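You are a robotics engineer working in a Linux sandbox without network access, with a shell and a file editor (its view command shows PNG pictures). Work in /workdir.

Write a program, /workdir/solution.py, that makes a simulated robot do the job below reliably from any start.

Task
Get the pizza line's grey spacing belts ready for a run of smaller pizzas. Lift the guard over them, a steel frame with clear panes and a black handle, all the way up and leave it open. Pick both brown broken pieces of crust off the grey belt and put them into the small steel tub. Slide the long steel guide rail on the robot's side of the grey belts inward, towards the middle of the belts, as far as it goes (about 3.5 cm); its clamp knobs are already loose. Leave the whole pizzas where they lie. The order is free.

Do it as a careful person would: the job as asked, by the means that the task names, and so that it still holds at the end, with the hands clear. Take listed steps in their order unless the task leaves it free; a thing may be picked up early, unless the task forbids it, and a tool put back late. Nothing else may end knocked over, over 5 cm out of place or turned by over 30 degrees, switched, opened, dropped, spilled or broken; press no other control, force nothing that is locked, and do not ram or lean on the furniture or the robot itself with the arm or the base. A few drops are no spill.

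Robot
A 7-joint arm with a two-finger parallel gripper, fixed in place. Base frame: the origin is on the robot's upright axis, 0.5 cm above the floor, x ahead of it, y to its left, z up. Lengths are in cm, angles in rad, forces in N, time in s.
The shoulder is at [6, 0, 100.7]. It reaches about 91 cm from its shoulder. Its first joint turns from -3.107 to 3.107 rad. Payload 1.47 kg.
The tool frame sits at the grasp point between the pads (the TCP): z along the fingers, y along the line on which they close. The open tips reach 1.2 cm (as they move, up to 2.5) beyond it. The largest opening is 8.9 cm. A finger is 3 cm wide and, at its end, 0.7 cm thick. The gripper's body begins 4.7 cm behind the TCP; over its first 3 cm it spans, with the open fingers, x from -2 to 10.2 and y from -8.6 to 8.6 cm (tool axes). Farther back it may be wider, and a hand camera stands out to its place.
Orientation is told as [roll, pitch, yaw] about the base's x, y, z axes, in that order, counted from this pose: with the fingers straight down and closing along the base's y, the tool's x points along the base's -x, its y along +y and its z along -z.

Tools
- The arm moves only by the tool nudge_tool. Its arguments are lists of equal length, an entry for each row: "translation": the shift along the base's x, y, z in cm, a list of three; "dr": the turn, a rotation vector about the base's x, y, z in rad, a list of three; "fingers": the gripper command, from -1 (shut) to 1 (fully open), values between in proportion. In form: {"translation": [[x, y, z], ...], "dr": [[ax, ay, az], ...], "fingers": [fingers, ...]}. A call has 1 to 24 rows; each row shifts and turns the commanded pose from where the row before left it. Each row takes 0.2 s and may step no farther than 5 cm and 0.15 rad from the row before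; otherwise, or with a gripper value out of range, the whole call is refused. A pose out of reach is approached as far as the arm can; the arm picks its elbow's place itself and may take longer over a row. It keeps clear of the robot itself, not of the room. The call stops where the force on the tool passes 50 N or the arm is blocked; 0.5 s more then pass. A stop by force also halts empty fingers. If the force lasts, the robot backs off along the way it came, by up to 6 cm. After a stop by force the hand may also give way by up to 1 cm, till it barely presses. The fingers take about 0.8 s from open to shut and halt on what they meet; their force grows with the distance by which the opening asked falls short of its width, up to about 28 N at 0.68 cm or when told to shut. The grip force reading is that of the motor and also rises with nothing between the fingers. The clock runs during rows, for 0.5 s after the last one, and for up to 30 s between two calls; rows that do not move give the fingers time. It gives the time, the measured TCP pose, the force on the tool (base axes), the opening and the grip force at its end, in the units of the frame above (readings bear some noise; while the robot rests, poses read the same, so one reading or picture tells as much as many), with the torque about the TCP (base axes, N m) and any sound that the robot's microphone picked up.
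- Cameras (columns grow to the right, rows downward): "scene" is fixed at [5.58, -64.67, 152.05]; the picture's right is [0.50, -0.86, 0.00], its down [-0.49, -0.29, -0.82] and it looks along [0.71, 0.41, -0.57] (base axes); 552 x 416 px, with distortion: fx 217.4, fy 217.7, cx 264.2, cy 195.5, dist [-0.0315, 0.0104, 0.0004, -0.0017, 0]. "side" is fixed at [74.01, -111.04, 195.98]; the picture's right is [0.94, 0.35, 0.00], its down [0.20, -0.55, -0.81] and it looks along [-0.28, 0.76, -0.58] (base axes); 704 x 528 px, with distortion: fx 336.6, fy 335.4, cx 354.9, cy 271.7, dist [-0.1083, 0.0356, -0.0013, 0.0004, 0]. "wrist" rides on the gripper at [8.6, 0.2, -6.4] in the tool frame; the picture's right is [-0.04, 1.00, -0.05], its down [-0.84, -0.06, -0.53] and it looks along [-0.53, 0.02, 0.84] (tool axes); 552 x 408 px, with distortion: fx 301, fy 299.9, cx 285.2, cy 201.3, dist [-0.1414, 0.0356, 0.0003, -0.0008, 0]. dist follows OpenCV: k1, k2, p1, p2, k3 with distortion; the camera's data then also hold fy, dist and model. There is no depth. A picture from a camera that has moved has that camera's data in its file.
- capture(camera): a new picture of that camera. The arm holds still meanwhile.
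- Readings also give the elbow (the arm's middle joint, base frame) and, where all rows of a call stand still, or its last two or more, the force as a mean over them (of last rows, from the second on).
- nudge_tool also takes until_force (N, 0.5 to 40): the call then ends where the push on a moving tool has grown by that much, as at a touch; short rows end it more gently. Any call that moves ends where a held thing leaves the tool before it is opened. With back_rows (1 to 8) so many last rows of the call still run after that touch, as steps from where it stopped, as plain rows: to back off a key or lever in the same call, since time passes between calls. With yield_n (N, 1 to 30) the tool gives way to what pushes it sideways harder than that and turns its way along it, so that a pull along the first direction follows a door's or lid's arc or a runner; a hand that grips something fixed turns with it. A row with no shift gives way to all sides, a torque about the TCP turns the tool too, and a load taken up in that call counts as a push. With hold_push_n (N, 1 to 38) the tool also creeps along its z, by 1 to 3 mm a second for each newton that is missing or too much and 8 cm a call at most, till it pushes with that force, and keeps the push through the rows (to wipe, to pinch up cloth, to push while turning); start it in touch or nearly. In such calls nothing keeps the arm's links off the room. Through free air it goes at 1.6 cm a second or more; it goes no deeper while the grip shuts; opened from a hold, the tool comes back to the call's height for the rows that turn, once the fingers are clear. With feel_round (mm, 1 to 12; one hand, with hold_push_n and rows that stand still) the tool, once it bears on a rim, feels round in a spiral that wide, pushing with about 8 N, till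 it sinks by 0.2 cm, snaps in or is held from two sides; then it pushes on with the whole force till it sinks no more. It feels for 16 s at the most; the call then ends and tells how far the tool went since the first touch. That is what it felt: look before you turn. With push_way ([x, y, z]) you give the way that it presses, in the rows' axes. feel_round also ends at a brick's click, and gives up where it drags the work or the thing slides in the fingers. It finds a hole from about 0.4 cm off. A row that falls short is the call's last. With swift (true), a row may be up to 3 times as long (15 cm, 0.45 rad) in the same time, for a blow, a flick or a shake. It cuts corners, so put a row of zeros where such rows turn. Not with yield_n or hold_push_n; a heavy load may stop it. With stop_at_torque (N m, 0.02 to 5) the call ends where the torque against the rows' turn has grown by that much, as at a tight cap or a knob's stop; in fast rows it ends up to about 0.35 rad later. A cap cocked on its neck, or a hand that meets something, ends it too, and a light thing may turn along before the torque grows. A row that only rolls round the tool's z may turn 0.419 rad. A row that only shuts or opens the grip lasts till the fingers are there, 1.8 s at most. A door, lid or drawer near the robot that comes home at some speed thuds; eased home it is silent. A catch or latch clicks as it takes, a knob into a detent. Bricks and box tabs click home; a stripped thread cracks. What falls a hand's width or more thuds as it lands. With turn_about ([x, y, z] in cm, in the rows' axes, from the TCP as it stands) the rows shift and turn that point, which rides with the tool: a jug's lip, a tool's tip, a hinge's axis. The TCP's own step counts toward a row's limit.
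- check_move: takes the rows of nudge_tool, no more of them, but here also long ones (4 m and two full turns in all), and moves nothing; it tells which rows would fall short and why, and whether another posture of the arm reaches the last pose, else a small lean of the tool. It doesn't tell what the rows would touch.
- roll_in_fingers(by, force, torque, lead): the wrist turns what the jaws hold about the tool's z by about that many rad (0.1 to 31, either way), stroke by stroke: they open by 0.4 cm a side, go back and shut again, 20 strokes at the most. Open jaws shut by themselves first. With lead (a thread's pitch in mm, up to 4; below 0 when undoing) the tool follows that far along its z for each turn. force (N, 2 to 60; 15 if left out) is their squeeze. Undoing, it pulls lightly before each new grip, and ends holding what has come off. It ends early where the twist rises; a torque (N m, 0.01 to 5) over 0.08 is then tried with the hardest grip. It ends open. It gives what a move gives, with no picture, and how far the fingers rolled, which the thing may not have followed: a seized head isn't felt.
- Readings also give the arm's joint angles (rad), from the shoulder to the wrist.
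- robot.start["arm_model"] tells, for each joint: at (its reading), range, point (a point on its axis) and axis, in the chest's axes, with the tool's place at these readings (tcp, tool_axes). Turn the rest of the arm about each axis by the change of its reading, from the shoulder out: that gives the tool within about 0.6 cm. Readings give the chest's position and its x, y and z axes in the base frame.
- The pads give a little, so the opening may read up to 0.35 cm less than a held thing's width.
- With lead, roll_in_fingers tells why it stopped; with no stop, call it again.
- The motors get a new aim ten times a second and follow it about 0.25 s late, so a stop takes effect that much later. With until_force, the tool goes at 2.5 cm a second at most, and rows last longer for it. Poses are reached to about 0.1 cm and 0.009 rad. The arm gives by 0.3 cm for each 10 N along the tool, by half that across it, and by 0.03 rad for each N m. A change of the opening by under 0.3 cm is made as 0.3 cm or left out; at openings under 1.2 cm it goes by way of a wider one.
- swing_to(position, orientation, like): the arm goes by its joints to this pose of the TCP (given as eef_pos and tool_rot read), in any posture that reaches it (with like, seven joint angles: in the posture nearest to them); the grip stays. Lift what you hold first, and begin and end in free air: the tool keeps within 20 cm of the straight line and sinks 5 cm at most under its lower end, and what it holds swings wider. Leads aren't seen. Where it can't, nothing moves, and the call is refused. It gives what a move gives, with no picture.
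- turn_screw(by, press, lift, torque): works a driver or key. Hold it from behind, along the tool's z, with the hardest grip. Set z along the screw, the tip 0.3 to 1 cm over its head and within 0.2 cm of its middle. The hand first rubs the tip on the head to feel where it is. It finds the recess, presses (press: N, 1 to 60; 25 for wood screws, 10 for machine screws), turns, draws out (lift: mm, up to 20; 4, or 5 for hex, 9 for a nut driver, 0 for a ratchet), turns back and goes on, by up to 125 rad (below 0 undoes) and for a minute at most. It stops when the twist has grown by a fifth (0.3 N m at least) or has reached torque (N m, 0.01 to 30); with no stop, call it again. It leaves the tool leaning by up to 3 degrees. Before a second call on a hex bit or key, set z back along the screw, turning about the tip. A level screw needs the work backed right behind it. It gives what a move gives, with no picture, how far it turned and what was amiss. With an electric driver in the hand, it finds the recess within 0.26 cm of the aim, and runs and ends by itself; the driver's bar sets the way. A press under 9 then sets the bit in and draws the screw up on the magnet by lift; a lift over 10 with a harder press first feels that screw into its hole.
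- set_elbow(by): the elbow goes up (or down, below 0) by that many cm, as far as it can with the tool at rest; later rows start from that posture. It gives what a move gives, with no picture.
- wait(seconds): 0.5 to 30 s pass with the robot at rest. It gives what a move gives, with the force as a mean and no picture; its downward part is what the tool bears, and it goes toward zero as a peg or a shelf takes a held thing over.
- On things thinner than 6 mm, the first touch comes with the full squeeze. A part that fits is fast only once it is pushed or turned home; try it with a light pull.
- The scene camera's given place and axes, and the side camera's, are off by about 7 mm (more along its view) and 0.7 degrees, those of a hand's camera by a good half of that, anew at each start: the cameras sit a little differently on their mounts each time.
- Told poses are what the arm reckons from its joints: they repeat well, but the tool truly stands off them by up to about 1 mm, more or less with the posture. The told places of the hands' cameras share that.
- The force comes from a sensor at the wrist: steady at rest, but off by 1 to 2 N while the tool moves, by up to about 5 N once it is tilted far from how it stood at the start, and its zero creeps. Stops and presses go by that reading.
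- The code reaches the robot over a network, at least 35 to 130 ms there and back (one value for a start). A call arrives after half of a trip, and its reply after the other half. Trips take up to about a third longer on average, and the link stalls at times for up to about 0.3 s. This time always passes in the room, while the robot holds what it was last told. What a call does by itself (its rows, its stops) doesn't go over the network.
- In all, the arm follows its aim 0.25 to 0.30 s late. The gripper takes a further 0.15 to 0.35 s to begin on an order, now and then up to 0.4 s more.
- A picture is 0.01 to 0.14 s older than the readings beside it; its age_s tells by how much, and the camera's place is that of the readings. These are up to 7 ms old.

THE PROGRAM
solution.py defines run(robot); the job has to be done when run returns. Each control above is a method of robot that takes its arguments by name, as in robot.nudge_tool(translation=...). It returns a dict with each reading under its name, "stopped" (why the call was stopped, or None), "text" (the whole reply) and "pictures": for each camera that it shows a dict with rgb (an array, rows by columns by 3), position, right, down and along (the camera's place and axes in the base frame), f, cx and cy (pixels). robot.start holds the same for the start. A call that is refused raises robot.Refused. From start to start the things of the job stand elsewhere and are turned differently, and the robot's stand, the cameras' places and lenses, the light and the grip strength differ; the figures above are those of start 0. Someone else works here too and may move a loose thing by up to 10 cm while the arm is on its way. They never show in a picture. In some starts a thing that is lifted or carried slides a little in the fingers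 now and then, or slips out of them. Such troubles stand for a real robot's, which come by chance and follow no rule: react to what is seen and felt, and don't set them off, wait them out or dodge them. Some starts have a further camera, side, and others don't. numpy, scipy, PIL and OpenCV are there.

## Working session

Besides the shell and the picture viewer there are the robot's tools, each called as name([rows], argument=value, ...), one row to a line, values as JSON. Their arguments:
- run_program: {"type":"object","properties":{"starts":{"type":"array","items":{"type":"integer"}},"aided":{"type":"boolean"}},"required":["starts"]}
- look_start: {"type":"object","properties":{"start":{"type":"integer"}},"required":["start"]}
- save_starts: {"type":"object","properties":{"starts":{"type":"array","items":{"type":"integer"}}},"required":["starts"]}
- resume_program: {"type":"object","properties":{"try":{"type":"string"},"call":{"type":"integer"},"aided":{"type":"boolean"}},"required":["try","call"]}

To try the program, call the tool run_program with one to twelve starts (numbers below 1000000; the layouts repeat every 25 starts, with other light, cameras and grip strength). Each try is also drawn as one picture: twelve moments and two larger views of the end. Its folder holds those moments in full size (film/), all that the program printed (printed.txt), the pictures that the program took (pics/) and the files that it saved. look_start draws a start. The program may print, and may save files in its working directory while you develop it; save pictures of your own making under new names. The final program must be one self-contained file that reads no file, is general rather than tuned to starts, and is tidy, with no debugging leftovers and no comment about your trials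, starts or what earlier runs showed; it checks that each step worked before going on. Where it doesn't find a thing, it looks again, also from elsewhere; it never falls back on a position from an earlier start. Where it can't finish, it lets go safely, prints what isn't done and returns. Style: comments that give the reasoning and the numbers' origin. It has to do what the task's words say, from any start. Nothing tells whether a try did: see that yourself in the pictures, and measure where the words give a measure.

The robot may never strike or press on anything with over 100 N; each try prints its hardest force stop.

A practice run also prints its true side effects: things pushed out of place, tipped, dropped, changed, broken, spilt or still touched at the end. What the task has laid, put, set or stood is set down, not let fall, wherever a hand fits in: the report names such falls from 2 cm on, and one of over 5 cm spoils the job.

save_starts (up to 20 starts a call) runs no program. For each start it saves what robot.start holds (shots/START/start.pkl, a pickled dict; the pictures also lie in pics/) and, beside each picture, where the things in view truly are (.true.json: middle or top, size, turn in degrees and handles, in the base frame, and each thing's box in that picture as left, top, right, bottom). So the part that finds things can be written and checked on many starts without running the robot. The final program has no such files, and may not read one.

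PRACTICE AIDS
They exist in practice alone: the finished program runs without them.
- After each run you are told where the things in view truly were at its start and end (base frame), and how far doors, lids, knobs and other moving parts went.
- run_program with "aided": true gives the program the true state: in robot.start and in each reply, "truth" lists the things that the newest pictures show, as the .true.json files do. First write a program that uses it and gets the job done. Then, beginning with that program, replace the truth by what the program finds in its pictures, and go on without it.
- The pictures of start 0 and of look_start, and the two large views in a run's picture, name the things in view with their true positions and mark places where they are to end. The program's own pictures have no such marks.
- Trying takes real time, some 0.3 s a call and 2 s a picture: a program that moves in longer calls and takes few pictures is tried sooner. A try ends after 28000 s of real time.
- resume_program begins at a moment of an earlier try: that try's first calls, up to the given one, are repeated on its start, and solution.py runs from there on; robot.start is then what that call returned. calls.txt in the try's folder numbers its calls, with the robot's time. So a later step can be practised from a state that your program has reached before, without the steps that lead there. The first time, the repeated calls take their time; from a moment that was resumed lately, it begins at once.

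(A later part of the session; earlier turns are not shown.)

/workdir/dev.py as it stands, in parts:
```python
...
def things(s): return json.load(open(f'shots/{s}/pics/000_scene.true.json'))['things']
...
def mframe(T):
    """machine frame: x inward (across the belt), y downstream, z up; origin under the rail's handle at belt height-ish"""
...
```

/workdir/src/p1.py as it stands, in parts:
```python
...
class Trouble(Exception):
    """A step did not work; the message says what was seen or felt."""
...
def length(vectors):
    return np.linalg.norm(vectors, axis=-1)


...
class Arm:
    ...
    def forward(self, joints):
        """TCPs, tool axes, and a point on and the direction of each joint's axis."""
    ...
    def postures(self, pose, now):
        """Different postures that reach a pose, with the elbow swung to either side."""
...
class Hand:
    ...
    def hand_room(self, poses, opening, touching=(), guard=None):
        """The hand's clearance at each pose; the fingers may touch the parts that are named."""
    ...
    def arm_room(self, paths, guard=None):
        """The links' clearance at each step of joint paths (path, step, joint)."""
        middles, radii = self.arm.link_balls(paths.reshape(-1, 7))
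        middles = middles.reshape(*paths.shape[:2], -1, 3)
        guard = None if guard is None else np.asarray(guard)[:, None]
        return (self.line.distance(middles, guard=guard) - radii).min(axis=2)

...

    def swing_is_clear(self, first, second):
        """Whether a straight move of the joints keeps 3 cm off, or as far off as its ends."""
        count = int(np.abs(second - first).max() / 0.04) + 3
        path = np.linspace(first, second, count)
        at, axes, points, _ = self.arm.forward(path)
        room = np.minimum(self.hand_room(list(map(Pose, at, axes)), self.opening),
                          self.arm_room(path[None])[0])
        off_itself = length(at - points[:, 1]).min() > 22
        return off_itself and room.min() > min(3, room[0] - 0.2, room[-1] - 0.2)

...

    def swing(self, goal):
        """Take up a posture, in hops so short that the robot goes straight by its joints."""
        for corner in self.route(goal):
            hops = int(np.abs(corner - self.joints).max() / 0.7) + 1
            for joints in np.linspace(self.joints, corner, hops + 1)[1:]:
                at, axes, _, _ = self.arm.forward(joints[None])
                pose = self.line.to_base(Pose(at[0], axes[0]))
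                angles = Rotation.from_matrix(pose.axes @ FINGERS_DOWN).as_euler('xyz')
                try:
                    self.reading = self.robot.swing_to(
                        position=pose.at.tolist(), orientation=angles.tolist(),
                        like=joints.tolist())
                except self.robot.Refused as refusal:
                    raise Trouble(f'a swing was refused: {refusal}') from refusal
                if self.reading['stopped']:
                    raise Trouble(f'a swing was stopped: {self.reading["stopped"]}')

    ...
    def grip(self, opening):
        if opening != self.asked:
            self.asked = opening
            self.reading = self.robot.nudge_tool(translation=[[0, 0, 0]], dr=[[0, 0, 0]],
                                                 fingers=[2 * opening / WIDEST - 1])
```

```bash
cd /workdir && cat src/devhook.py ex5.py off.py dev.py; cat runs/009_start12/spy.txt; cat runs/009_start12/printed.txt; ls runs/009_start12 runs/009_start12/pics
```

```text
# ---- development only
import pickle, time
np.set_printoptions(precision=2,suppress=True,linewidth=220)
def true_place(T):
    g=[t for t in T if t['name']=='guard lid'][0]
    r=[t for t in T if 'guide rail' in t['name']][0]
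    P=np.array(g['pivot']); ax=np.array(r['axis']); ax/=np.linalg.norm(ax)
    H=np.array(r['handles'][0])-ax*r['now']
    d=P-H
    return np.array([H[0],H[1],(H[2]+P[2]-28.0)/2-8.5,np.arctan2(d[1],d[0])-np.radians(35.84)])
class Spy:
    def __init__(s,robot):
        s.r=robot; s.start=robot.start; s.Refused=robot.Refused; s.truth=robot.start.get('truth'); s.n=0
        s.L=Line(true_place(s.truth)) if s.truth else None
        s.out=open('spy.txt','w'); s.last=None; s.pics=[]
    def get(s,n): return [t for t in s.truth if n in t['name']]
    def m(s,p): return (np.array(p)-s.L.origin)@s.L.axes
    def __getattr__(s,name):
        def call(**kw):
            try: r=getattr(s.r,name)(**kw)
            except s.r.Refused as e:
                print('   REFUSED',name,e,np.array(kw.get('like',0)),file=s.out,flush=True); print('REFUSED',name,np.array(kw.get('like',0))); raise
            s.n+=1
            t='%d %s %s'%(s.n,name,{k:v for k,v in kw.items() if k not in('translation','dr','fingers','like','position','orientation')} or '')
            if 'eef_pos' in r:
                p=s.m(r['eef_pos']) if s.L else np.array(r['eef_pos']); F=np.array(r['wrist_force'])@(s.L.axes if s.L else np.eye(3))
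                t+=' t%.0f p%s F%s w%.2f g%.0f q%s'%(r['t'],p,F.round(1),r['gripper_width'],r['grip_force'],np.array(r['joint angles']))
                if 'like' in kw and abs(np.array(kw['like'])-r['joint angles']).max()>.15: t+=' UNLIKE %s'%np.array(kw['like'])
                if r['stopped']: t+=' STOP '+r['stopped'][:90]
                for k in r:
                    if 'sound' in k or 'hear' in k: t+=' SOUND %s'%r[k]
            if r.get('truth'):
                names={x['name'] for x in r['truth']}
                s.truth=r['truth']+[x for x in s.truth if x['name'] not in names]
                st=str([x['now'] if 'now' in x else s.m(x['centre']).round(1).tolist() for n in ('guard','guide rail','crust','tub') for x in s.get(n)])
                if st!=s.last: t+='\n      TRUTH '+st; s.last=st
            print(t,file=s.out,flush=True)
            return r
        return call
def run(robot):
    robot=Spy(robot); line=Line(true_place(robot.truth)); hand=Hand(robot,line)
    a0=robot.get('guard')[0]['now']; line.guard=(a0,a0)
    line.pizzas=[np.array([17.,-37,0]),np.array([19.,15,0])]
    def fork(a,side,first,top,back=0.7):
        rel=np.interp(a,[0,top-4],[first,50]); side=np.interp(a,[20,top],[side,30])
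        R=turn(Y*np.radians(a-rel))@aim(side,90,-90)
        return Pose(on_guard(handle_bar(3.5),a)-R[:,2]*back,R)
    best=None
    for top in (52,51,50,49,48,47,46):
        A=np.linspace(a0,top,32)
        for side,first in itertools.product((10,),(-40,-15)):
            poses=[fork(a0,side,first,top,b) for b in (8,6,4,2)]+[fork(a,side,first,top) for a in A]; G=[a0]*4+list(A)
            hr=hand.hand_room(poses,3.0,guard=G).min(); p=hand.plan(poses,G)
            if p and (best is None or p.merit>best[0].merit): best=(p,poses,(side,first,top)); print(top,hr,p)
        if best: break
    p,poses,par=best
    hand.swing(p.joints); hand.grip(4.5); hand.move(poses[:5],until_force=6); hand.grip(3.0)
    hand.move(poses[5:-4]); hand.move(poses[-4:],until_force=15)
    hand.move([fork(top,*par,10)]); robot.wait(seconds=3);robot.capture(camera='wrist')
    a=robot.get('guard')[0]['now']; line.guard=(a,a)
    w=2.7; hand.grip(w)
    for tilt,pt in ((60,(10.75,0,-8.7)),(50,(10.75,0,-8.7)),(20,(8.55,0,-10)),(30,(6,0,-11.4))):
        R=aim(15,tilt); low=FINGER_HALF*np.sin(np.radians(tilt))+tip_reach(w)*np.cos(np.radians(tilt))
        at=np.array([18.9,-17.5,0])-(R@pt)*[1,1,0]+Z*(low+.35)
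        if tilt==30:
            R2=aim(15,12);S=Pose(at-level(15)*9+Z*.2,R2); mid=[Pose(at-level(15)*5.5,R2)]
        else: S=Pose(at-level(15)*6,R); mid=[]
        poses=subdivide([shifted(S,-level(15)*2+Z*4),S]+mid+[Pose(at,R)],1,.05)
        p=hand.plan(poses); print(tilt,hand.hand_room(poses,w,('belts',)),p)
        if not p: continue
        hand.swing(p.joints); hand.move([shifted(S,Z*.6)],until_force=4)
        hand.follow([shifted(S,-Z*1.5)],step=.1,until_force=1.5)
        print('belt touch',tilt,hand.pose.at,'model',low)
        hand.move([S])
        print(hand.follow(mid+[Pose(at,R)],step=.3,until_force=2),hand.pose.at-at,hand.force)
        st=hand.follow([shifted(hand.pose,Z*3)],step=.1,until_force=2)
        print('rod touch',tilt,bool(st),hand.pose.at,'over model belt touch',hand.pose.at[2]-low,'model room',hand.hand_room([hand.pose],w,('belts',)),hand.force)
        robot.capture(camera='scene')
        hand.move([Pose(at,R)]); hand.move(mid+[S],step=1); hand.move([poses[0]])
    # rail
    hand.grip(0)
    R=aim(10,15); S=Pose(np.array([-6.,-7,4.8]),R)
    poses=subdivide([shifted(S,Z*6-Y*8),shifted(S,-Y*8),shifted(S,X*7-Y*8)],1,.05)
    p=hand.plan(poses); print(hand.hand_room(poses,0,('rail',)),p)
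    hand.swing(p.joints); hand.move([shifted(S,-Y*8)],until_force=4); robot.capture(camera='wrist')
    for i in range(18):
        if hand.follow([shifted(hand.pose,X*.5)],step=.25,until_force=20): break
    hand.move([shifted(hand.pose,-X*2)]); hand.move([poses[0]]); robot.capture(camera='wrist')
from dev import start,things
import types
exec(open('src/p1.py').read()+open('src/devhook.py').read())
def mk(s):
    d=start(s); line=Line(true_place(things(s))); hand=Hand(types.SimpleNamespace(start=d),line)
    T=things(s); m=lambda p:(np.array(p)-line.origin)@line.axes
    t=[t for t in T if 'tub' in t['name']][0]
    line.tub=Tub(m(t['centre'])*[1,1,0],t['yaw']-np.degrees(line.place[3]),t['size'][0]/19.2)
    line.pizzas=[np.array([17.,-37,0]),np.array([19.,15,0])]
    a=[t for t in T if 'guard' in t['name']][0]['now']; line.guard=(a,a)
    return line,hand
import json,pickle,glob,numpy as np,sys,cv2
np.set_printoptions(precision=2,suppress=True,linewidth=200)
def things(s): return json.load(open(f'shots/{s}/pics/000_scene.true.json'))['things']
def start(s): return pickle.load(open(f'shots/{s}/start.pkl','rb'))
def mframe(T):
    """machine frame: x inward (across the belt), y downstream, z up; origin under the rail's handle at belt height-ish"""
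    g=[t for t in T if t['name']=='guard lid'][0]
    r=[t for t in T if 'rail' in t['name']][0]
    P=np.array(g['pivot']); ax=np.array(r['axis']); ax/=np.linalg.norm(ax)
    H=np.array(r['handles'][0])-ax*r['now']
    d=P-H
    yaw=np.arctan2(d[1],d[0])-np.radians(35.84)
    R=np.array([[np.cos(yaw),-np.sin(yaw),0],[np.sin(yaw),np.cos(yaw),0],[0,0,1]])
    o=H.copy(); o[2]=(H[2]+P[2]-28.0)/2-8.5
    return o,R,yaw
def project(p,P):
    P=np.asarray(P,float)
    Q=(P-np.array(p['position']))@np.array([p['right'],p['down'],p['along']]).T
    x=Q[...,0]/Q[...,2];y=Q[...,1]/Q[...,2]
    k1,k2,p1,p2,k3=p['dist'];r2=x*x+y*y
    g=1+k1*r2+k2*r2*r2+k3*r2**3
    u=p['f']*(x*g+2*p1*x*y+p2*(r2+2*x*x))+p['cx'];v=p['fy']*(y*g+p1*(r2+2*y*y)+2*p2*x*y)+p['cy']
    bad=(Q[...,2]<=0)|(r2>4)
    return np.stack([np.where(bad,-1e4,u),np.where(bad,-1e4,v)],-1)
def loadpic(f,s=None):
    p=json.load(open(f[:-4]+'.json')); p['rgb']=cv2.imread(f)[...,::-1].copy()
    for k in ('position','right','down','along','dist'): p[k]=np.array(p[k],float)
    if s is not None:
        o,R,_=mframe(things(s) if isinstance(s,int) else s)
        p['position']=(p['position']-o)@R
        for k in ('right','down','along'): p[k]=p[k]@R
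    return p
def ray(p,uv):
    K=np.array([[p['f'],0,p['cx']],[0,p['fy'],p['cy']],[0,0,1]])
    n=cv2.undistortPointsIter(np.array(uv,float).reshape(-1,1,2),K,p['dist'],None,None,(3,50,1e-9))[0,0]
    d=n[0]*p['right']+n[1]*p['down']+p['along']; return d/np.linalg.norm(d)
def tri(obs):
    A=np.zeros((3,3));b=np.zeros(3)
    for p,uv in obs:
        d=ray(p,uv);N=np.eye(3)-np.outer(d,d);A+=N;b+=N@p['position']
    X=np.linalg.solve(A,b)
    return X,np.array([np.linalg.norm(project(p,X)-uv) for p,uv in obs]).round(1)
def onplane(p,uv,val,ax=2):
    d=ray(p,uv); return p['position']+d*(val-p['position'][ax])/d[ax]
1 swing_to  t2 p[-28.87 -15.93  32.  ] F[-0.6 -0.2 -0.5] w8.90 g0 q[ 1.28 -0.73 -0.47  1.83 -0.69  1.93 -1.79]
      TRUTH [-0.0, 0.0, [12.2, -10.8, 0.6], [23.0, -12.8, 0.5], [13.1, -66.8, 3.9]]
2 swing_to  t3 p[-28.18  -8.79  29.7 ] F[-1.2 -0.7 -0.3] w8.90 g0 q[ 1.09 -0.56 -0.35  1.98 -0.83  1.65 -1.17]
3 swing_to  t5 p[-27.51  -2.36  23.95] F[-1.3 -0.6 -0.5] w8.90 g0 q[ 0.95 -0.39 -0.26  2.13 -0.99  1.39 -0.54]
4 swing_to  t6 p[-27.41   2.03  14.04] F[-0.8 -0.9 -0.5] w8.90 g0 q[ 0.79 -0.21 -0.15  2.28 -1.14  1.11  0.09]
5 swing_to  t8 p[-28.76   2.12   0.75] F[-0.5 -0.9 -0.4] w8.90 g0 q[ 0.73 -0.04 -0.16  2.43 -1.29  0.84  0.72]
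6 nudge_tool  t10 p[-28.75   2.14   0.8 ] F[-0.6 -0.7 -0.3] w4.51 g0 q[ 0.73 -0.04 -0.16  2.43 -1.29  0.84  0.71]
7 nudge_tool {'until_force': 6} t14 p[-23.21   3.4   -3.8 ] F[-1.  -1.  -0.5] w4.51 g0 q[ 0.53  0.15 -0.12  2.35 -1.47  0.71  0.82]
8 nudge_tool  t15 p[-23.2    3.39  -3.81] F[-0.9 -1.  -0.8] w3.04 g0 q[ 0.53  0.15 -0.12  2.35 -1.47  0.71  0.82]
9 nudge_tool  t21 p[-32.2   3.3  26.2] F[-1.2 -1.2 -0.4] w3.04 g0 q[ 0.68 -0.26  0.14  2.13 -1.21  1.36  0.31]
      TRUTH [0.0, 0.0, [12.2, -10.8, 0.6], [23.0, -12.8, 0.5], [13.1, -66.8, 3.9]]
10 nudge_tool  t26 p[-30.31   3.38  57.21] F[-1.5 -1.3 -1.2] w3.04 g0 q[ 0.66 -0.29  0.09  1.58 -1.39  1.23 -0.29]
11 nudge_tool  t28 p[-28.29   3.06  64.99] F[-1.9 -1.5 -0.3] w3.04 g0 q[ 0.64 -0.21  0.03  1.36 -1.35  1.09 -0.49]
12 nudge_tool {'until_force': 15} t32 p[-24.52   3.23  74.67] F[-1.4 -1.1 -1.7] w3.04 g0 q[ 0.58  0.23 -0.06  0.47 -0.96  1.13 -1.  ]
13 nudge_tool  t34 p[-32.59  -1.48  74.71] F[-1.4 -1.4 -0.8] w3.04 g0 q[ 0.76 -0.08  0.07  0.87 -1.25  1.25 -0.82]
14 wait {'seconds': 3} t38 p[-32.54  -1.54  74.73] F[-1.1 -1.5 -0.7] w3.04 g0 q[ 0.76 -0.07  0.07  0.87 -1.25  1.25 -0.82]
15 capture {'camera': 'wrist'}
16 nudge_tool  t39 p[-32.54  -1.54  74.73] F[-1.2 -1.6 -0.7] w2.72 g0 q[ 0.76 -0.07  0.07  0.87 -1.25  1.25 -0.82]
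50 0.7176850987808606 Plan(merit=np.float64(4.022805688954401), room=np.float64(5.43537427467369), joints=array([ 0.64, -0.04, -0.07,  2.43, -1.29,  0.84,  0.71]))
60 [2.73 2.15 1.65 1.4  1.49 1.08 1.1  1.15 1.21 1.31 0.94 0.46 0.31] Plan(merit=np.float64(3.995453629424843), room=np.float64(4.525288160538344), joints=array([ 0.38,  0.67, -1.22,  2.06, -0.88, -0.58,  1.28]))
Traceback (most recent call last):
  File "solution.py", line 552, in run
    hand.swing(p.joints); hand.move([shifted(S,Z*.6)],until_force=4)
    ~~~~~~~~~~^^^^^^^^^^
  File "solution.py", line 426, in swing
    for corner in self.route(goal):
                  ~~~~~~~~~~^^^^^^
  File "solution.py", line 417, in route
    raise Trouble('no clear way for the arm')
<run_path>.Trouble: no clear way for the arm
runs/009_start12:
calls.txt
film
film.png
pics
printed.txt
solution.py
spy.txt

runs/009_start12/pics:
000_scene.json
000_scene.png
000_side.json
000_side.png
000_wrist.json
000_wrist.png
021_wrist.json
021_wrist.png
```

View /workdir/runs/009_start12/film.png

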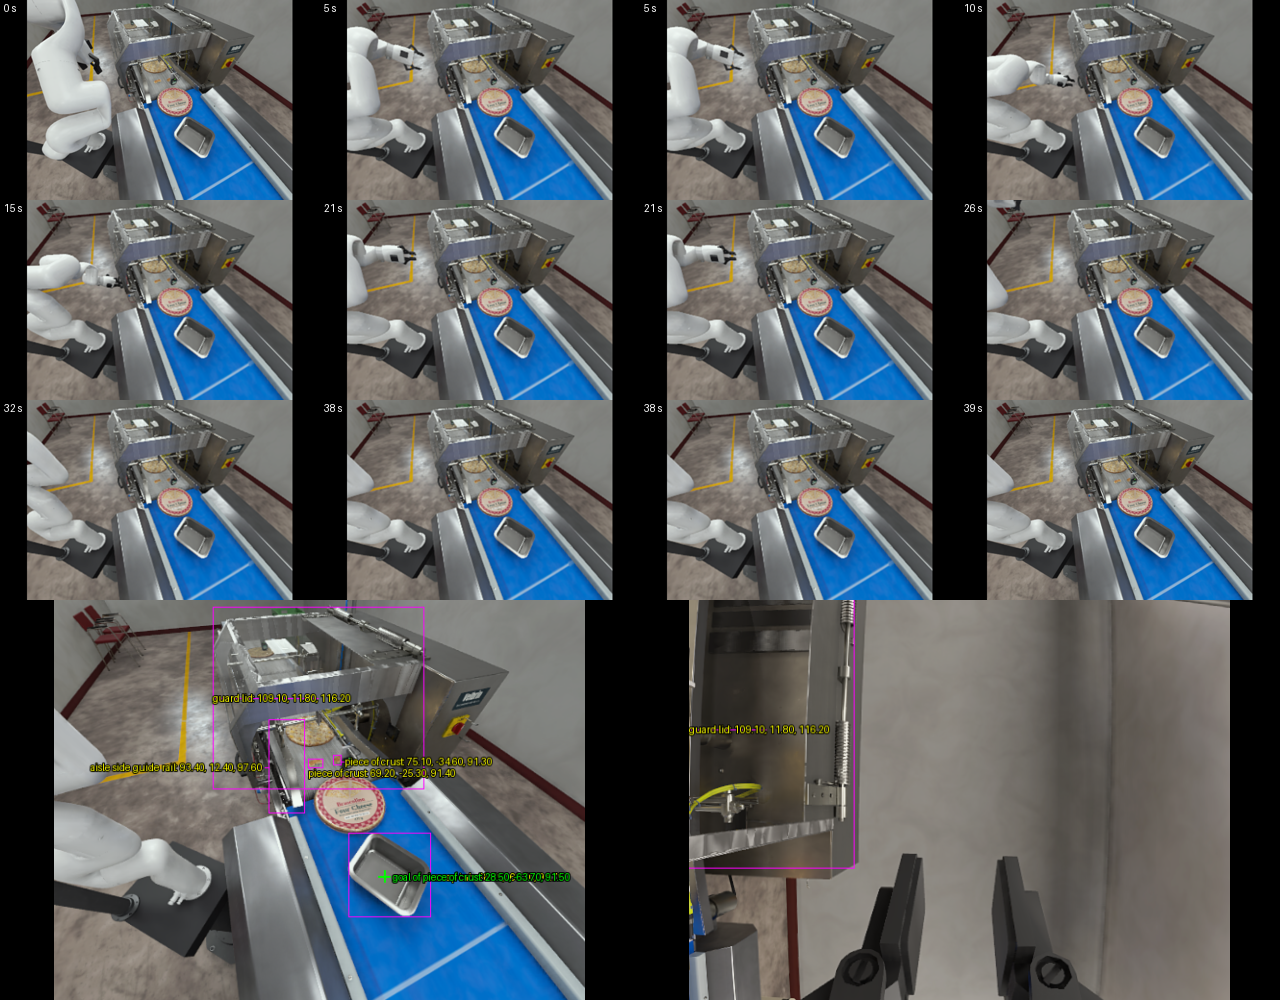

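```bash
cd /workdir && ls runs/009_start12/film; cat runs/009_start12/calls.txt | cut -c1-200; python3 -c "
from dev import *
for s in (0,12):
    T=things(s); o,R,_=mframe(T)
    for t in T: print(t)
    g=[t for t in T if 'guard' in t['name']][0]
    print([(np.array(h)-o)@R for h in g['handles']])
"
```

```text
00_0s.png
01_5s.png
02_5s.png
03_10s.png
04_15s.png
05_21s.png
06_21s.png
07_26s.png
08_32s.png
09_38s.png
10_38s.png
11_39s.png
1 1.9 s swing_to
2 3.4 s swing_to
3 5.0 s swing_to
4 6.5 s swing_to
5 8.2 s swing_to
6 10.1 s nudge_tool
7 13.8 s nudge_tool
8 15.2 s nudge_tool
9 20.6 s nudge_tool
10 25.9 s nudge_tool
11 27.7 s nudge_tool
12 32.5 s nudge_tool
13 33.9 s nudge_tool
14 37.5 s wait
15 37.5 s capture
16 38.9 s nudge_tool
{'name': 'guard lid', 'centre': [118.7, 14.4, 120.4], 'handles': [[65.8, 13.8, 94.8]], 'moves': 'turns', 'axis': [0.69, 0.72, 0.0], 'pivot': [155.5, -20.1, 126.0], 'now': 6.3, 'shut_open': [0.0, 52.0], 'box': [190, 82, 370, 211]}
{'name': 'piece of crust', 'centre': [81.9, -25.8, 90.1], 'corners': [[85.0, -27.0, 90.3], [80.0, -23.2, 90.2], [78.6, -25.0, 89.8], [83.1, -29.0, 90.2]], 'top_z': 90.8, 'box': [269, 198, 282, 205]}
{'name': 'scrap tub', 'centre': [46.6, -68.0, 93.5], 'size': [19.8, 17.4, 7.9], 'yaw': -46.0, 'tilt': 0, 'foot_top_z': [89.5, 97.4], 'box': [309, 260, 398, 333]}
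{'name': 'piece of crust', 'centre': [88.5, -34.7, 90.1], 'corners': [[91.0, -34.6, 90.4], [86.9, -32.8, 90.0], [86.0, -35.3, 90.2], [89.5, -37.4, 90.0]], 'top_z': 90.8}
{'name': 'aisle side guide rail', 'centre': [103.6, 13.4, 96.3], 'handles': [[80.7, -9.5, 98.0]], 'moves': 'slides', 'axis': [0.72, -0.69, 0.0], 'now': 0.0, 'shut_open': [0.0, 3.5], 'box': [228, 144, 261, 243]}
[array([-26.89,   6.45,   5.3 ])]
{'name': 'guard lid', 'centre': [109.1, 11.8, 116.2], 'handles': [[58.3, 12.3, 86.5]], 'moves': 'turns', 'axis': [0.74, 0.67, 0.0], 'pivot': [143.0, -24.4, 127.3], 'now': -0.0, 'shut_open': [0.0, 52.0], 'box': [165, 7, 384, 196]}
{'name': 'piece of crust', 'centre': [69.2, -25.3, 91.4], 'corners': [[72.1, -26.7, 91.6], [67.4, -22.6, 91.5], [65.9, -24.3, 91.0], [70.1, -28.6, 91.5]], 'top_z': 92.1, 'box': [264, 165, 279, 174]}
{'name': 'scrap tub', 'centre': [28.5, -63.7, 94.7], 'size': [19.5, 17.1, 7.8], 'yaw': -107.0, 'tilt': 0, 'foot_top_z': [90.8, 98.6], 'box': [306, 242, 391, 329]}
{'name': 'piece of crust', 'centre': [75.1, -34.6, 91.3], 'corners': [[77.7, -34.7, 91.6], [73.6, -32.6, 91.2], [72.6, -35.0, 91.4], [76.0, -37.3, 91.3]], 'top_z': 92.0, 'box': [290, 161, 298, 171]}
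{'name': 'aisle side guide rail', 'centre': [93.4, 12.4, 97.6], 'handles': [[69.0, -9.0, 99.3]], 'moves': 'slides', 'axis': [0.67, -0.74, 0.0], 'now': 0.0, 'shut_open': [0.0, 3.5], 'box': [223, 124, 260, 221]}
{'name': 'aisle side entry clamp knob', 'centre': [69.5, -8.7, 107.6], 'handles': [[69.5, -8.7, 107.3]], 'moves': 'turns', 'axis': [0.0, 0.0, 1.0], 'pivot': [69.5, -8.7, 106.5], 'now': 180.0, 'shut_open': [0.0, 180.0], 'box': [230, 123, 238, 132]}
[array([-22.94,   6.46,  -4.3 ])]
```

```bash
cd /workdir && python3 -c "
import cv2
a=cv2.imread('runs/009_start12/film/04_15s.png');print(a.shape)
b=cv2.imread('runs/009_start12/film/03_10s.png')
c=cv2.imread('runs/009_start12/film/07_26s.png')
import numpy as np
f=lambda a:cv2.resize(a[110:220,120:230],None,fx=5,fy=5,interpolation=cv2.INTER_CUBIC)
cv2.imwrite('tmp/z.png',np.hstack([f(b),f(a),f(c)]))
"; cat ex4.py; grep -n "" runs/008_start0/spy.txt | head -40
```

```text
(400, 640, 3)
def run(robot):
    robot=Spy(robot); line=Line(true_place(robot.truth)); hand=Hand(robot,line)
    a0=robot.get('guard')[0]['now']; line.guard=(a0,a0)
    def fork(a,side,first,roll,back=0.5):
        rel=np.interp(a,[0,42],[first,45])
        R=turn(Y*np.radians(a-rel))@aim(side,90,roll)
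        return Pose(on_guard(handle_bar(4.0),a)-R[:,2]*back,R)
    best=None;t=time.time()
    A=np.linspace(a0,42,28)
    for side,first,roll in itertools.product((10,25),(-40,-15),(-90,90)):
        poses=[fork(a0,side,first,roll,b) for b in (8,6,4,2)]+[fork(a,side,first,roll) for a in A]; G=[a0]*4+list(A)
        hr=hand.hand_room(poses,3.0,guard=G).min(); p=hand.plan(poses,G)
        print(side,first,roll,round(hr,2),p)
        if p and roll<0 and (best is None or p.merit>best[0].merit): best=(p,poses,(side,first,roll))
    print(time.time()-t)
    p,poses,par=best
    hand.swing(p.joints); hand.grip(4.5); hand.move(poses[:5],until_force=6); hand.grip(3.0)
    for i in range(5,len(poses),4): hand.move(poses[i:i+4])
    robot.wait(seconds=3); hand.move([fork(42,*par,8)]); robot.wait(seconds=3)
    a=robot.get('guard')[0]['now']; line.guard=(a,a)
    hand.grip(0)
    def poke(a,back=0):
        R=turn(Y*np.radians(a-82))@aim(25,90,0)
        return Pose(on_guard(handle_bar(2.0),a)-R[:,2]*(2.5+1.3+back),R)
    A=np.linspace(a,53.5,10)
    poses=[poke(a,b) for b in (6,4,2)]+[poke(x) for x in A];G=[a]*3+list(A)
    p=hand.plan(poses,G);print('poke',hand.hand_room(poses,0,guard=G).min(),p)
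    hand.swing(p.joints); robot.capture(camera='wrist')
    for P in poses[2:]:
        if hand.follow([P],until_force=20): print(hand.reading['text']); break
    robot.capture(camera='wrist');robot.capture(camera='side')
    hand.move([shifted(hand.pose,-hand.pose.axes[:,2]*10)]);robot.wait(seconds=10);robot.capture(camera='wrist')
    a=robot.get('guard')[0]['now']; line.guard=(a,a)
    # touch measurements
    for tilt,w in ((0,0),(0,2.7),(0,4.9),(0,7),(30,2.7),(50,2.7),(50,4.9),(60,2.7)):
        P=Pose(np.array([-1.,-55,8]) if tilt==0 else np.array([12.,-17.5,7]),aim(15 if tilt else 90,tilt))
        if tilt==0: line.tub=Tub(np.array([30,-90,0]),0,1)
        poses=[shifted(P,Z*k) for k in (2,0,-2,-4)]
        p=hand.plan(poses); print(tilt,hand.hand_room(poses,w,('belts',)),p)
        if not p: continue
        hand.swing(p.joints);hand.grip(w); hand.move([shifted(P,-Z*3.3)],until_force=4)
        hand.follow([shifted(P,-Z*6.5)],step=.15,until_force=2)
        print('touch',tilt,w,hand.pose.at,hand.force,'model',FINGER_HALF*np.sin(np.radians(tilt))+tip_reach(w)*np.cos(np.radians(tilt)),hand.reading['stopped'])
        hand.move([poses[0]])
1:1 swing_to  t2 p[-38.16 -22.06  34.75] F[-0.4 -0.1 -0.6] w8.89 g0 q[ 1.29 -0.73 -0.46  1.78 -0.72  1.95 -1.82]
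2:      TRUTH [6.3, 0.0, [12.2, -10.9, 0.6], [23.1, -12.7, 0.6], [16.0, -65.8, 4.0]]
3:2 swing_to  t4 p[-36.5  -14.73  34.41] F[ 0.8 -0.  -0.1] w8.89 g0 q[ 1.1  -0.53 -0.35  1.89 -0.86  1.68 -1.23]
4:3 swing_to  t5 p[-34.78  -7.15  30.61] F[ 0.1  0.1 -0.3] w8.89 g0 q[ 0.96 -0.35 -0.28  1.98 -1.02  1.43 -0.64]
5:4 swing_to  t7 p[-33.43  -0.66  22.21] F[ 0.2  0.2 -0.2] w8.89 g0 q[ 0.74 -0.15 -0.13  2.09 -1.16  1.15 -0.05]
6:5 swing_to  t8 p[-33.24   2.61   9.54] F[-0.2  0.1 -0.1] w8.89 g0 q[ 0.68  0.04 -0.15  2.19 -1.3   0.88  0.53]
7:6 nudge_tool  t10 p[-33.3    2.62   9.55] F[-0.1  0.2 -0.1] w4.54 g0 q[ 0.68  0.04 -0.14  2.19 -1.3   0.88  0.53]
8:7 nudge_tool {'until_force': 6} t14 p[-27.15   3.92   5.56] F[0.1 0.2 0. ] w4.54 g0 q[ 0.5   0.2  -0.11  2.1  -1.43  0.75  0.6 ]
9:8 nudge_tool  t15 p[-27.16   3.92   5.55] F[0.  0.3 0.1] w2.99 g0 q[ 0.5   0.2  -0.11  2.1  -1.43  0.75  0.6 ]
10:9 nudge_tool  t16 p[-30.04   3.88  13.6 ] F[-4.3 -1.8 -3.6] w3.13 g2 q[ 0.56  0.06 -0.06  2.1  -1.37  0.91  0.47]
11:      TRUTH [10.7, 0.0, [12.2, -10.9, 0.6], [23.1, -12.7, 0.6], [16.0, -65.8, 4.0]]
12:10 nudge_tool  t18 p[-31.39   4.    22.25] F[-2.3  0.6 -2.3] w3.10 g2 q[ 0.59 -0.04 -0.02  2.04 -1.35  1.04  0.36]
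13:      TRUTH [16.5, 0.0, [12.2, -10.9, 0.6], [23.1, -12.7, 0.6], [16.0, -65.8, 4.0]]
14:11 nudge_tool  t19 p[-31.99   3.8   30.7 ] F[ 0.2  0.5 -0.2] w2.99 g0 q[ 0.6  -0.08  0.02  1.92 -1.37  1.16  0.24]
15:      TRUTH [21.9, 0.0, [12.2, -10.9, 0.6], [23.1, -12.7, 0.6], [16.0, -65.8, 4.0]]
16:12 nudge_tool  t22 p[-32.64   3.92  39.11] F[0.2 0.2 0. ] w2.99 g0 q[ 0.61 -0.09  0.05  1.78 -1.38  1.22  0.08]
17:      TRUTH [27.2, 0.0, [12.2, -10.9, 0.6], [23.1, -12.7, 0.6], [16.0, -65.8, 4.0]]
18:13 nudge_tool  t23 p[-31.87   3.86  47.78] F[ 0.2 -0.1 -0.1] w2.99 g0 q[ 0.59 -0.06  0.06  1.59 -1.44  1.24 -0.06]
19:      TRUTH [32.5, 0.0, [12.2, -10.9, 0.6], [23.1, -12.7, 0.6], [16.0, -65.8, 4.0]]
20:14 nudge_tool  t25 p[-30.53   3.94  56.24] F[ 0.4  0.5 -0.3] w2.99 g0 q[ 0.57  0.02  0.05  1.34 -1.48  1.23 -0.23]
21:      TRUTH [38.0, 0.0, [12.2, -10.9, 0.6], [23.1, -12.7, 0.6], [16.0, -65.8, 4.0]]
22:15 nudge_tool  t27 p[-28.97   3.94  62.59] F[ 0.1 -0.  -0.2] w2.99 g0 q[ 0.55  0.13  0.04  1.09 -1.49  1.18 -0.36]
23:      TRUTH [42.3, 0.0, [12.2, -10.9, 0.6], [23.1, -12.7, 0.6], [16.0, -65.8, 4.0]]
24:16 wait {'seconds': 3} t30 p[-28.96   3.96  62.56] F[ 0.   0.1 -0.5] w2.99 g0 q[ 0.55  0.13  0.04  1.09 -1.49  1.18 -0.36]
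25:17 nudge_tool  t32 p[-36.28   2.64  61.95] F[0.8 0.1 0.1] w2.99 g0 q[ 0.65  0.03  0.12  1.22 -1.56  1.37 -0.32]
26:18 wait {'seconds': 3} t35 p[-36.32   2.62  62.  ] F[ 0.3  0.1 -0.1] w2.99 g0 q[ 0.66  0.04  0.12  1.22 -1.56  1.37 -0.32]
27:19 nudge_tool  t37 p[-36.32   2.62  62.  ] F[ 0.3  0.1 -0.2] w0.00 g22 q[ 0.66  0.04  0.12  1.22 -1.56  1.37 -0.32]
28:20 swing_to  t38 p[-35.02   0.62  64.1 ] F[ 0.1  0.1 -0.2] w0.00 g22 q[ 0.61 -0.08  0.09  1.42 -1.78  1.25  0.24]
29:21 swing_to  t40 p[-34.68  -0.6   64.01] F[0.3 0.1 0.2] w0.00 g21 q[ 0.57 -0.19  0.05  1.62 -2.01  1.14  0.8 ]
30:22 swing_to  t41 p[-34.84  -1.45  61.79] F[0.1 0.1 0. ] w0.00 g22 q[ 0.46 -0.3   0.07  1.82 -2.21  1.02  1.35]
31:23 swing_to  t43 p[-34.96  -2.12  57.12] F[0.4 0.1 0.2] w0.00 g22 q[ 0.36 -0.42  0.08  2.02 -2.42  0.89  1.91]
32:24 capture {'camera': 'wrist'}
33:25 nudge_tool {'until_force': 20} t45 p[-32.05  -0.46  59.4 ] F[ 0.5 -0.1  0.3] w0.00 g21 q[ 0.35 -0.32  0.04  1.87 -2.44  0.82  1.91]
34:26 nudge_tool {'until_force': 20} t47 p[-30.76   0.38  60.53] F[0.4 0.1 0. ] w0.00 g22 q[ 0.34 -0.26  0.02  1.79 -2.45  0.79  1.91]
35:27 nudge_tool {'until_force': 20} t48 p[-30.16   0.43  62.65] F[0.4 0.3 0. ] w0.00 g22 q[ 0.34 -0.23  0.01  1.7  -2.4   0.73  1.87]
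36:      TRUTH [43.7, 0.0, [12.2, -10.9, 0.6], [23.1, -12.7, 0.6], [16.0, -65.8, 4.0]]
37:28 nudge_tool {'until_force': 20} t50 p[-29.63   0.36  64.5 ] F[ 0.4  0.1 -0.1] w0.00 g22 q[ 0.33 -0.21 -0.    1.61 -2.32  0.65  1.8 ]
38:      TRUTH [44.8, 0.0, [12.2, -10.9, 0.6], [23.1, -12.7, 0.6], [16.0, -65.8, 4.0]]
39:29 nudge_tool {'until_force': 20} t51 p[-28.97   0.43  66.51] F[ 0.2  0.3 -0.1] w0.00 g22 q[ 0.33 -0.16 -0.01  1.51 -2.25  0.61  1.72]
40:      TRUTH [46.3, 0.0, [12.2, -10.9, 0.6], [23.1, -12.7, 0.6], [16.0, -65.8, 4.0]]
```

View /workdir/tmp/z.png

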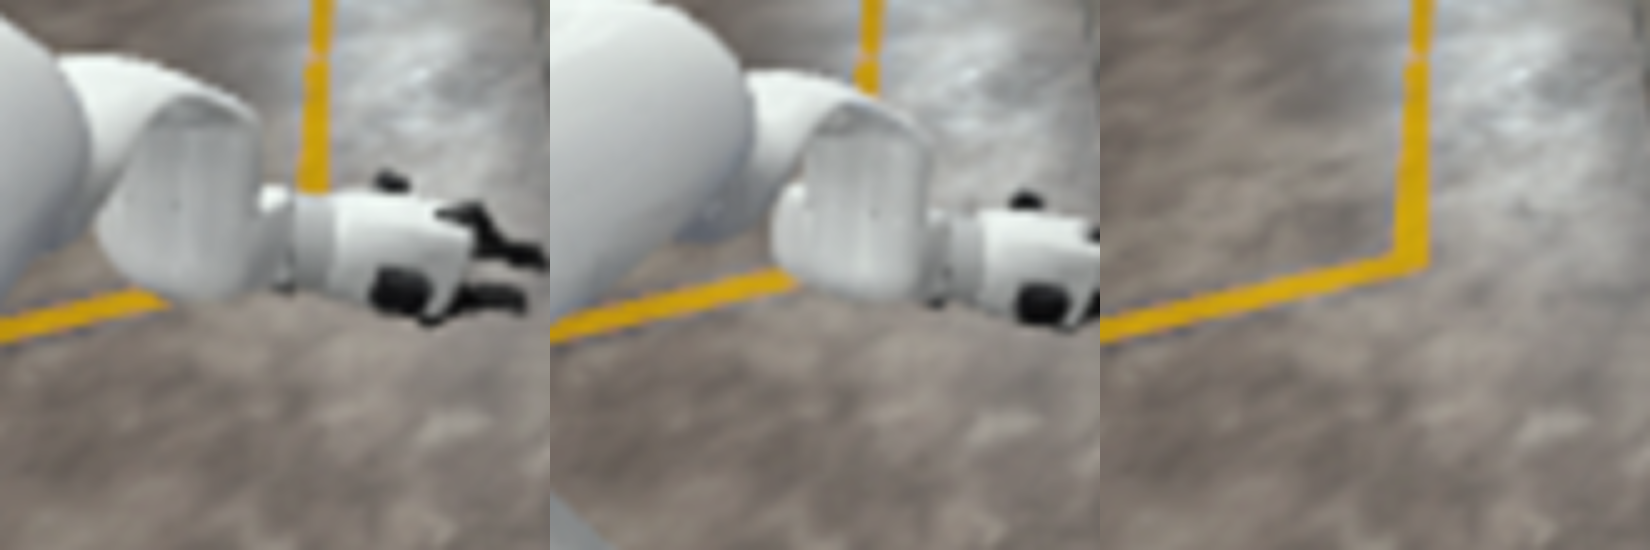

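```bash
cd /workdir && python3 - <<'E'
s=open('src/p1.py').read()
a=s.index("    def swing_is_clear"); b=s.index("    def swing(self")
new='''    def room(self, postures):
        """The clearance of hand and links in each posture; none where the hand nears the arm."""
        at, axes, points, _ = self.arm.forward(postures)
        return np.min([self.hand_room(list(map(Pose, at, axes)), self.opening),
                       self.arm_room(postures[None])[0], length(at - points[:, 1]) - 19], axis=0)

    def route(self, goal):
        """Postures to swing through: random ways grow from both ends until two of them meet."""
        ends = np.array([self.joints, goal])
        end_room = self.room(ends)

        def is_clear(first, second):        # 3 cm off everything; less only near a cramped end
            path = np.linspace(first, second, int(np.abs(second - first).max() / 0.05) + 2)
            wanted = (end_room - 0.3 + 2 * length(path[:, None] - ends)).min(axis=1)
            return (self.room(path) > np.minimum(wanted, 3)).all()

        trees = [[[end]] for end in ends]
        way = list(ends) if is_clear(*ends) else None
        for attempt in range(1500):
            if way:
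                break
            mine, other = trees[attempt % 2], trees[1 - attempt % 2]
            target = ends[0] + (goal - ends[0]) * self.random.random()
            target = np.clip(target + self.random.normal(0, 0.6, 7), self.arm.low, self.arm.high)
            stem = min(mine, key=lambda w: length(w[-1] - target))
            tip = stem[-1] + (target - stem[-1]) / max(1, length(target - stem[-1]) / 0.4)
            if is_clear(stem[-1], tip):
                mine.append(stem + [tip])
                rest = min(other, key=lambda w: length(w[-1] - tip))
                if is_clear(tip, rest[-1]):
                    way = (mine[-1] + rest[::-1])[::-1 if attempt % 2 else 1]
        if not way:
            raise Trouble('no clear way for the arm')
        corners, k = [], 0
        while k < len(way) - 1:             # leave out every corner that is not needed
            k = next(n for n in range(len(way) - 1, k, -1) if n == k + 1 or is_clear(way[k], way[n]))
            corners.append(way[k])
        return corners

'''
s=s[:a]+new+s[b:]
open('src/p1.py','w').write(s)
e=open('ex5.py').read()
e=e.replace("rel=np.interp(a,[0,top-4],[first,50])","rel=np.interp(a,[0,14,top-4],[first,20,50])").replace("back=0.7","back=0.3").replace("(-40,-15)","(-10,)")
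e=e.replace("hand.grip(3.0)\n","hand.grip(0); print('bar',hand.opening,hand.force); hand.grip(2.5)\n")
open('ex5.py','w').write(e)
E
cat src/p1.py src/devhook.py ex5.py > solution.py
```

```text
(no output)
```

run_program(starts=[12], aided=true)

```text
start 12: the program ran to its end; ended at 162 s after 91 calls; force stops 1, the hardest at 53 N; side effects: none; picture: runs/010_start12/film.png
truly, at the start (base frame, cm): guard lid middle [109.1, 11.8, 116.2], turned to -0.0 degrees (shut 0.0, open 52.0); piece of crust middle [69.2, -25.3, 91.4]; scrap tub middle [28.5, -63.7, 94.7], turned -107.0 degrees; piece of crust middle [75.1, -34.6, 91.3]; aisle side guide rail middle [93.4, 12.4, 97.6], slid to 0.0 (shut 0.0, open 3.5); aisle side entry clamp knob middle [69.5, -8.7, 107.6], turned to 180.0 degrees (shut 0.0, open 180.0)
truly, at the end (base frame, cm): guard lid middle [116.0, 4.2, 159.5], turned to 52.0 degrees (shut 0.0, open 52.0); piece of crust middle [69.2, -25.3, 91.4]; scrap tub middle [28.5, -63.7, 94.7], turned -107.0 degrees; piece of crust middle [75.6, -34.7, 91.3]; aisle side guide rail middle [95.7, 9.8, 97.6], slid to 3.5 (shut 0.0, open 3.5); aisle side entry clamp knob middle [71.9, -11.2, 107.6], turned to 180.0 degrees (shut 0.0, open 180.0); first air knob middle [55.4, 1.8, 73.3], turned to 180.0 degrees (shut 0.0, open 270.0); wrapped pizza middle [52.8, -46.5, 91.8], turned -54.0 degrees; unwrapped pizza middle [92.9, -13.8, 91.6], turned -48.0 degrees; second air knob middle [67.4, 13.9, 72.1], turned to 180.0 degrees (shut 0.0, open 270.0)
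truly, parts that move: guard lid turns from 0 (shut) to 52 (open) degrees: -0 at the start, -0 to 52 on the way, 52 at the end; aisle side guide rail slides from 0 (shut) to 35 (open) mm: 0 at the start, 0 to 35 on the way, 35 at the end; aisle side entry clamp knob turns from 0 (shut) to 180 (open) degrees: 180 at the start, 180 to 180 on the way, 180 at the end; first air knob turns from 0 (shut) to 270 (open) degrees: 180 at the start, 180 to 180 on the way, 180 at the end; cabinet side entry clamp knob turns from 0 (shut) to 180 (open) degrees: 0 at the start, 0 to 0 on the way, 0 at the end; second air knob turns from 0 (shut) to 270 (open) degrees: 180 at the start, 180 to 180 on the way, 180 at the end
49 0.48316055793088564 Plan(merit=np.float64(3.9184005161125266), room=np.float64(6.75793490084465), joints=array([ 0.89,  0.32, -0.05,  2.39, -1.56,  1.37,  1.17]))
bar 1.66 [-3.88 -0.39 -0.5 ]
60 [2.73 2.15 1.65 1.4  1.49 1.08 1.1  1.15 1.21 1.31 0.94 0.46 0.31] Plan(merit=np.float64(4.0083231791344325), room=np.float64(4.525288338639796), joints=array([ 0.38,  0.67, -1.22,  2.06, -0.88, -0.58,  1.28]))
belt touch 60 [ 15.18 -18.35   2.59] model 2.5240381056766585
None [-0.03 -0.    0.03] [-1.15 -1.11 -0.7 ]
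rod touch 60 True [ 21.   -16.93   3.43] over model belt touch 0.9059618943233483 model room [-0.24] [-2.02 -0.73 -2.1 ]
50 [ 3.23  2.68  2.25  1.78  1.55  1.2   1.62  1.67  1.68  1.44  0.73  0.15 -0.09] Plan(merit=np.float64(4.497863828211999), room=np.float64(4.458362101827798), joints=array([-0.1 ,  0.22, -0.42,  2.2 , -0.09, -0.14,  0.2 ]))
belt touch 50 [ 12.85 -19.13   2.72] model 2.7238963084104886
None [-0.09  0.01 -0.02] [-0.74 -0.81 -0.5 ]
rod touch 50 True [ 18.59 -17.57   3.24] over model belt touch 0.5161036915895205 model room [-0.26] [-0.54 -0.59 -1.3 ]
20 [4.   3.4  2.9  2.46 2.21 2.15 2.07 2.04 1.81 1.64 1.55 1.33 1.3 ] Plan(merit=np.float64(4.627872975818667), room=np.float64(11.388958475475604), joints=array([-0.4 ,  0.17, -0.08,  1.92, -0.02,  0.71,  0.1 ]))
belt touch 20 [  8.63 -20.23   2.8 ] model 2.8152771359139788
None [-0.07 -0.03 -0.02] [-0.84 -0.18 -0.6 ]
rod touch 20 True [ 14.36 -18.67   4.86] over model belt touch 2.0447228640860207 model room [-0.37] [-0.06 -0.22 -1.1 ]
30 [0.62 0.3  0.44 0.95 1.65 2.04 2.01 1.94 1.91 1.65 1.41 1.21 1.05 0.94 0.87 0.83 0.81] Plan(merit=np.float64(4.730119437595469), room=np.float64(9.063866782217236), joints=array([-0.47,  0.32, -0.03,  1.65, -0.01,  0.97,  0.08]))
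belt touch 30 [ 10.63 -19.73   2.7 ] model 2.871762239271875
None [0.03 0.   0.01] [-0.91 -0.25 -0.7 ]
rod touch 30 True [ 19.4  -17.4    4.35] over model belt touch 1.4782377607281334 model room [-0.29] [-0.69 -0.46 -1.4 ]
[7.96 7.11 6.25 5.39 4.54 3.68 2.82 1.96 1.96 1.96 1.96 1.73 1.7  1.7  1.7  1.7 ] Plan(merit=np.float64(4.665963445853041), room=np.float64(10.984031000247768), joints=array([-0.26, -0.1 ,  0.  ,  2.09, -0.13,  0.92,  0.46]))
```

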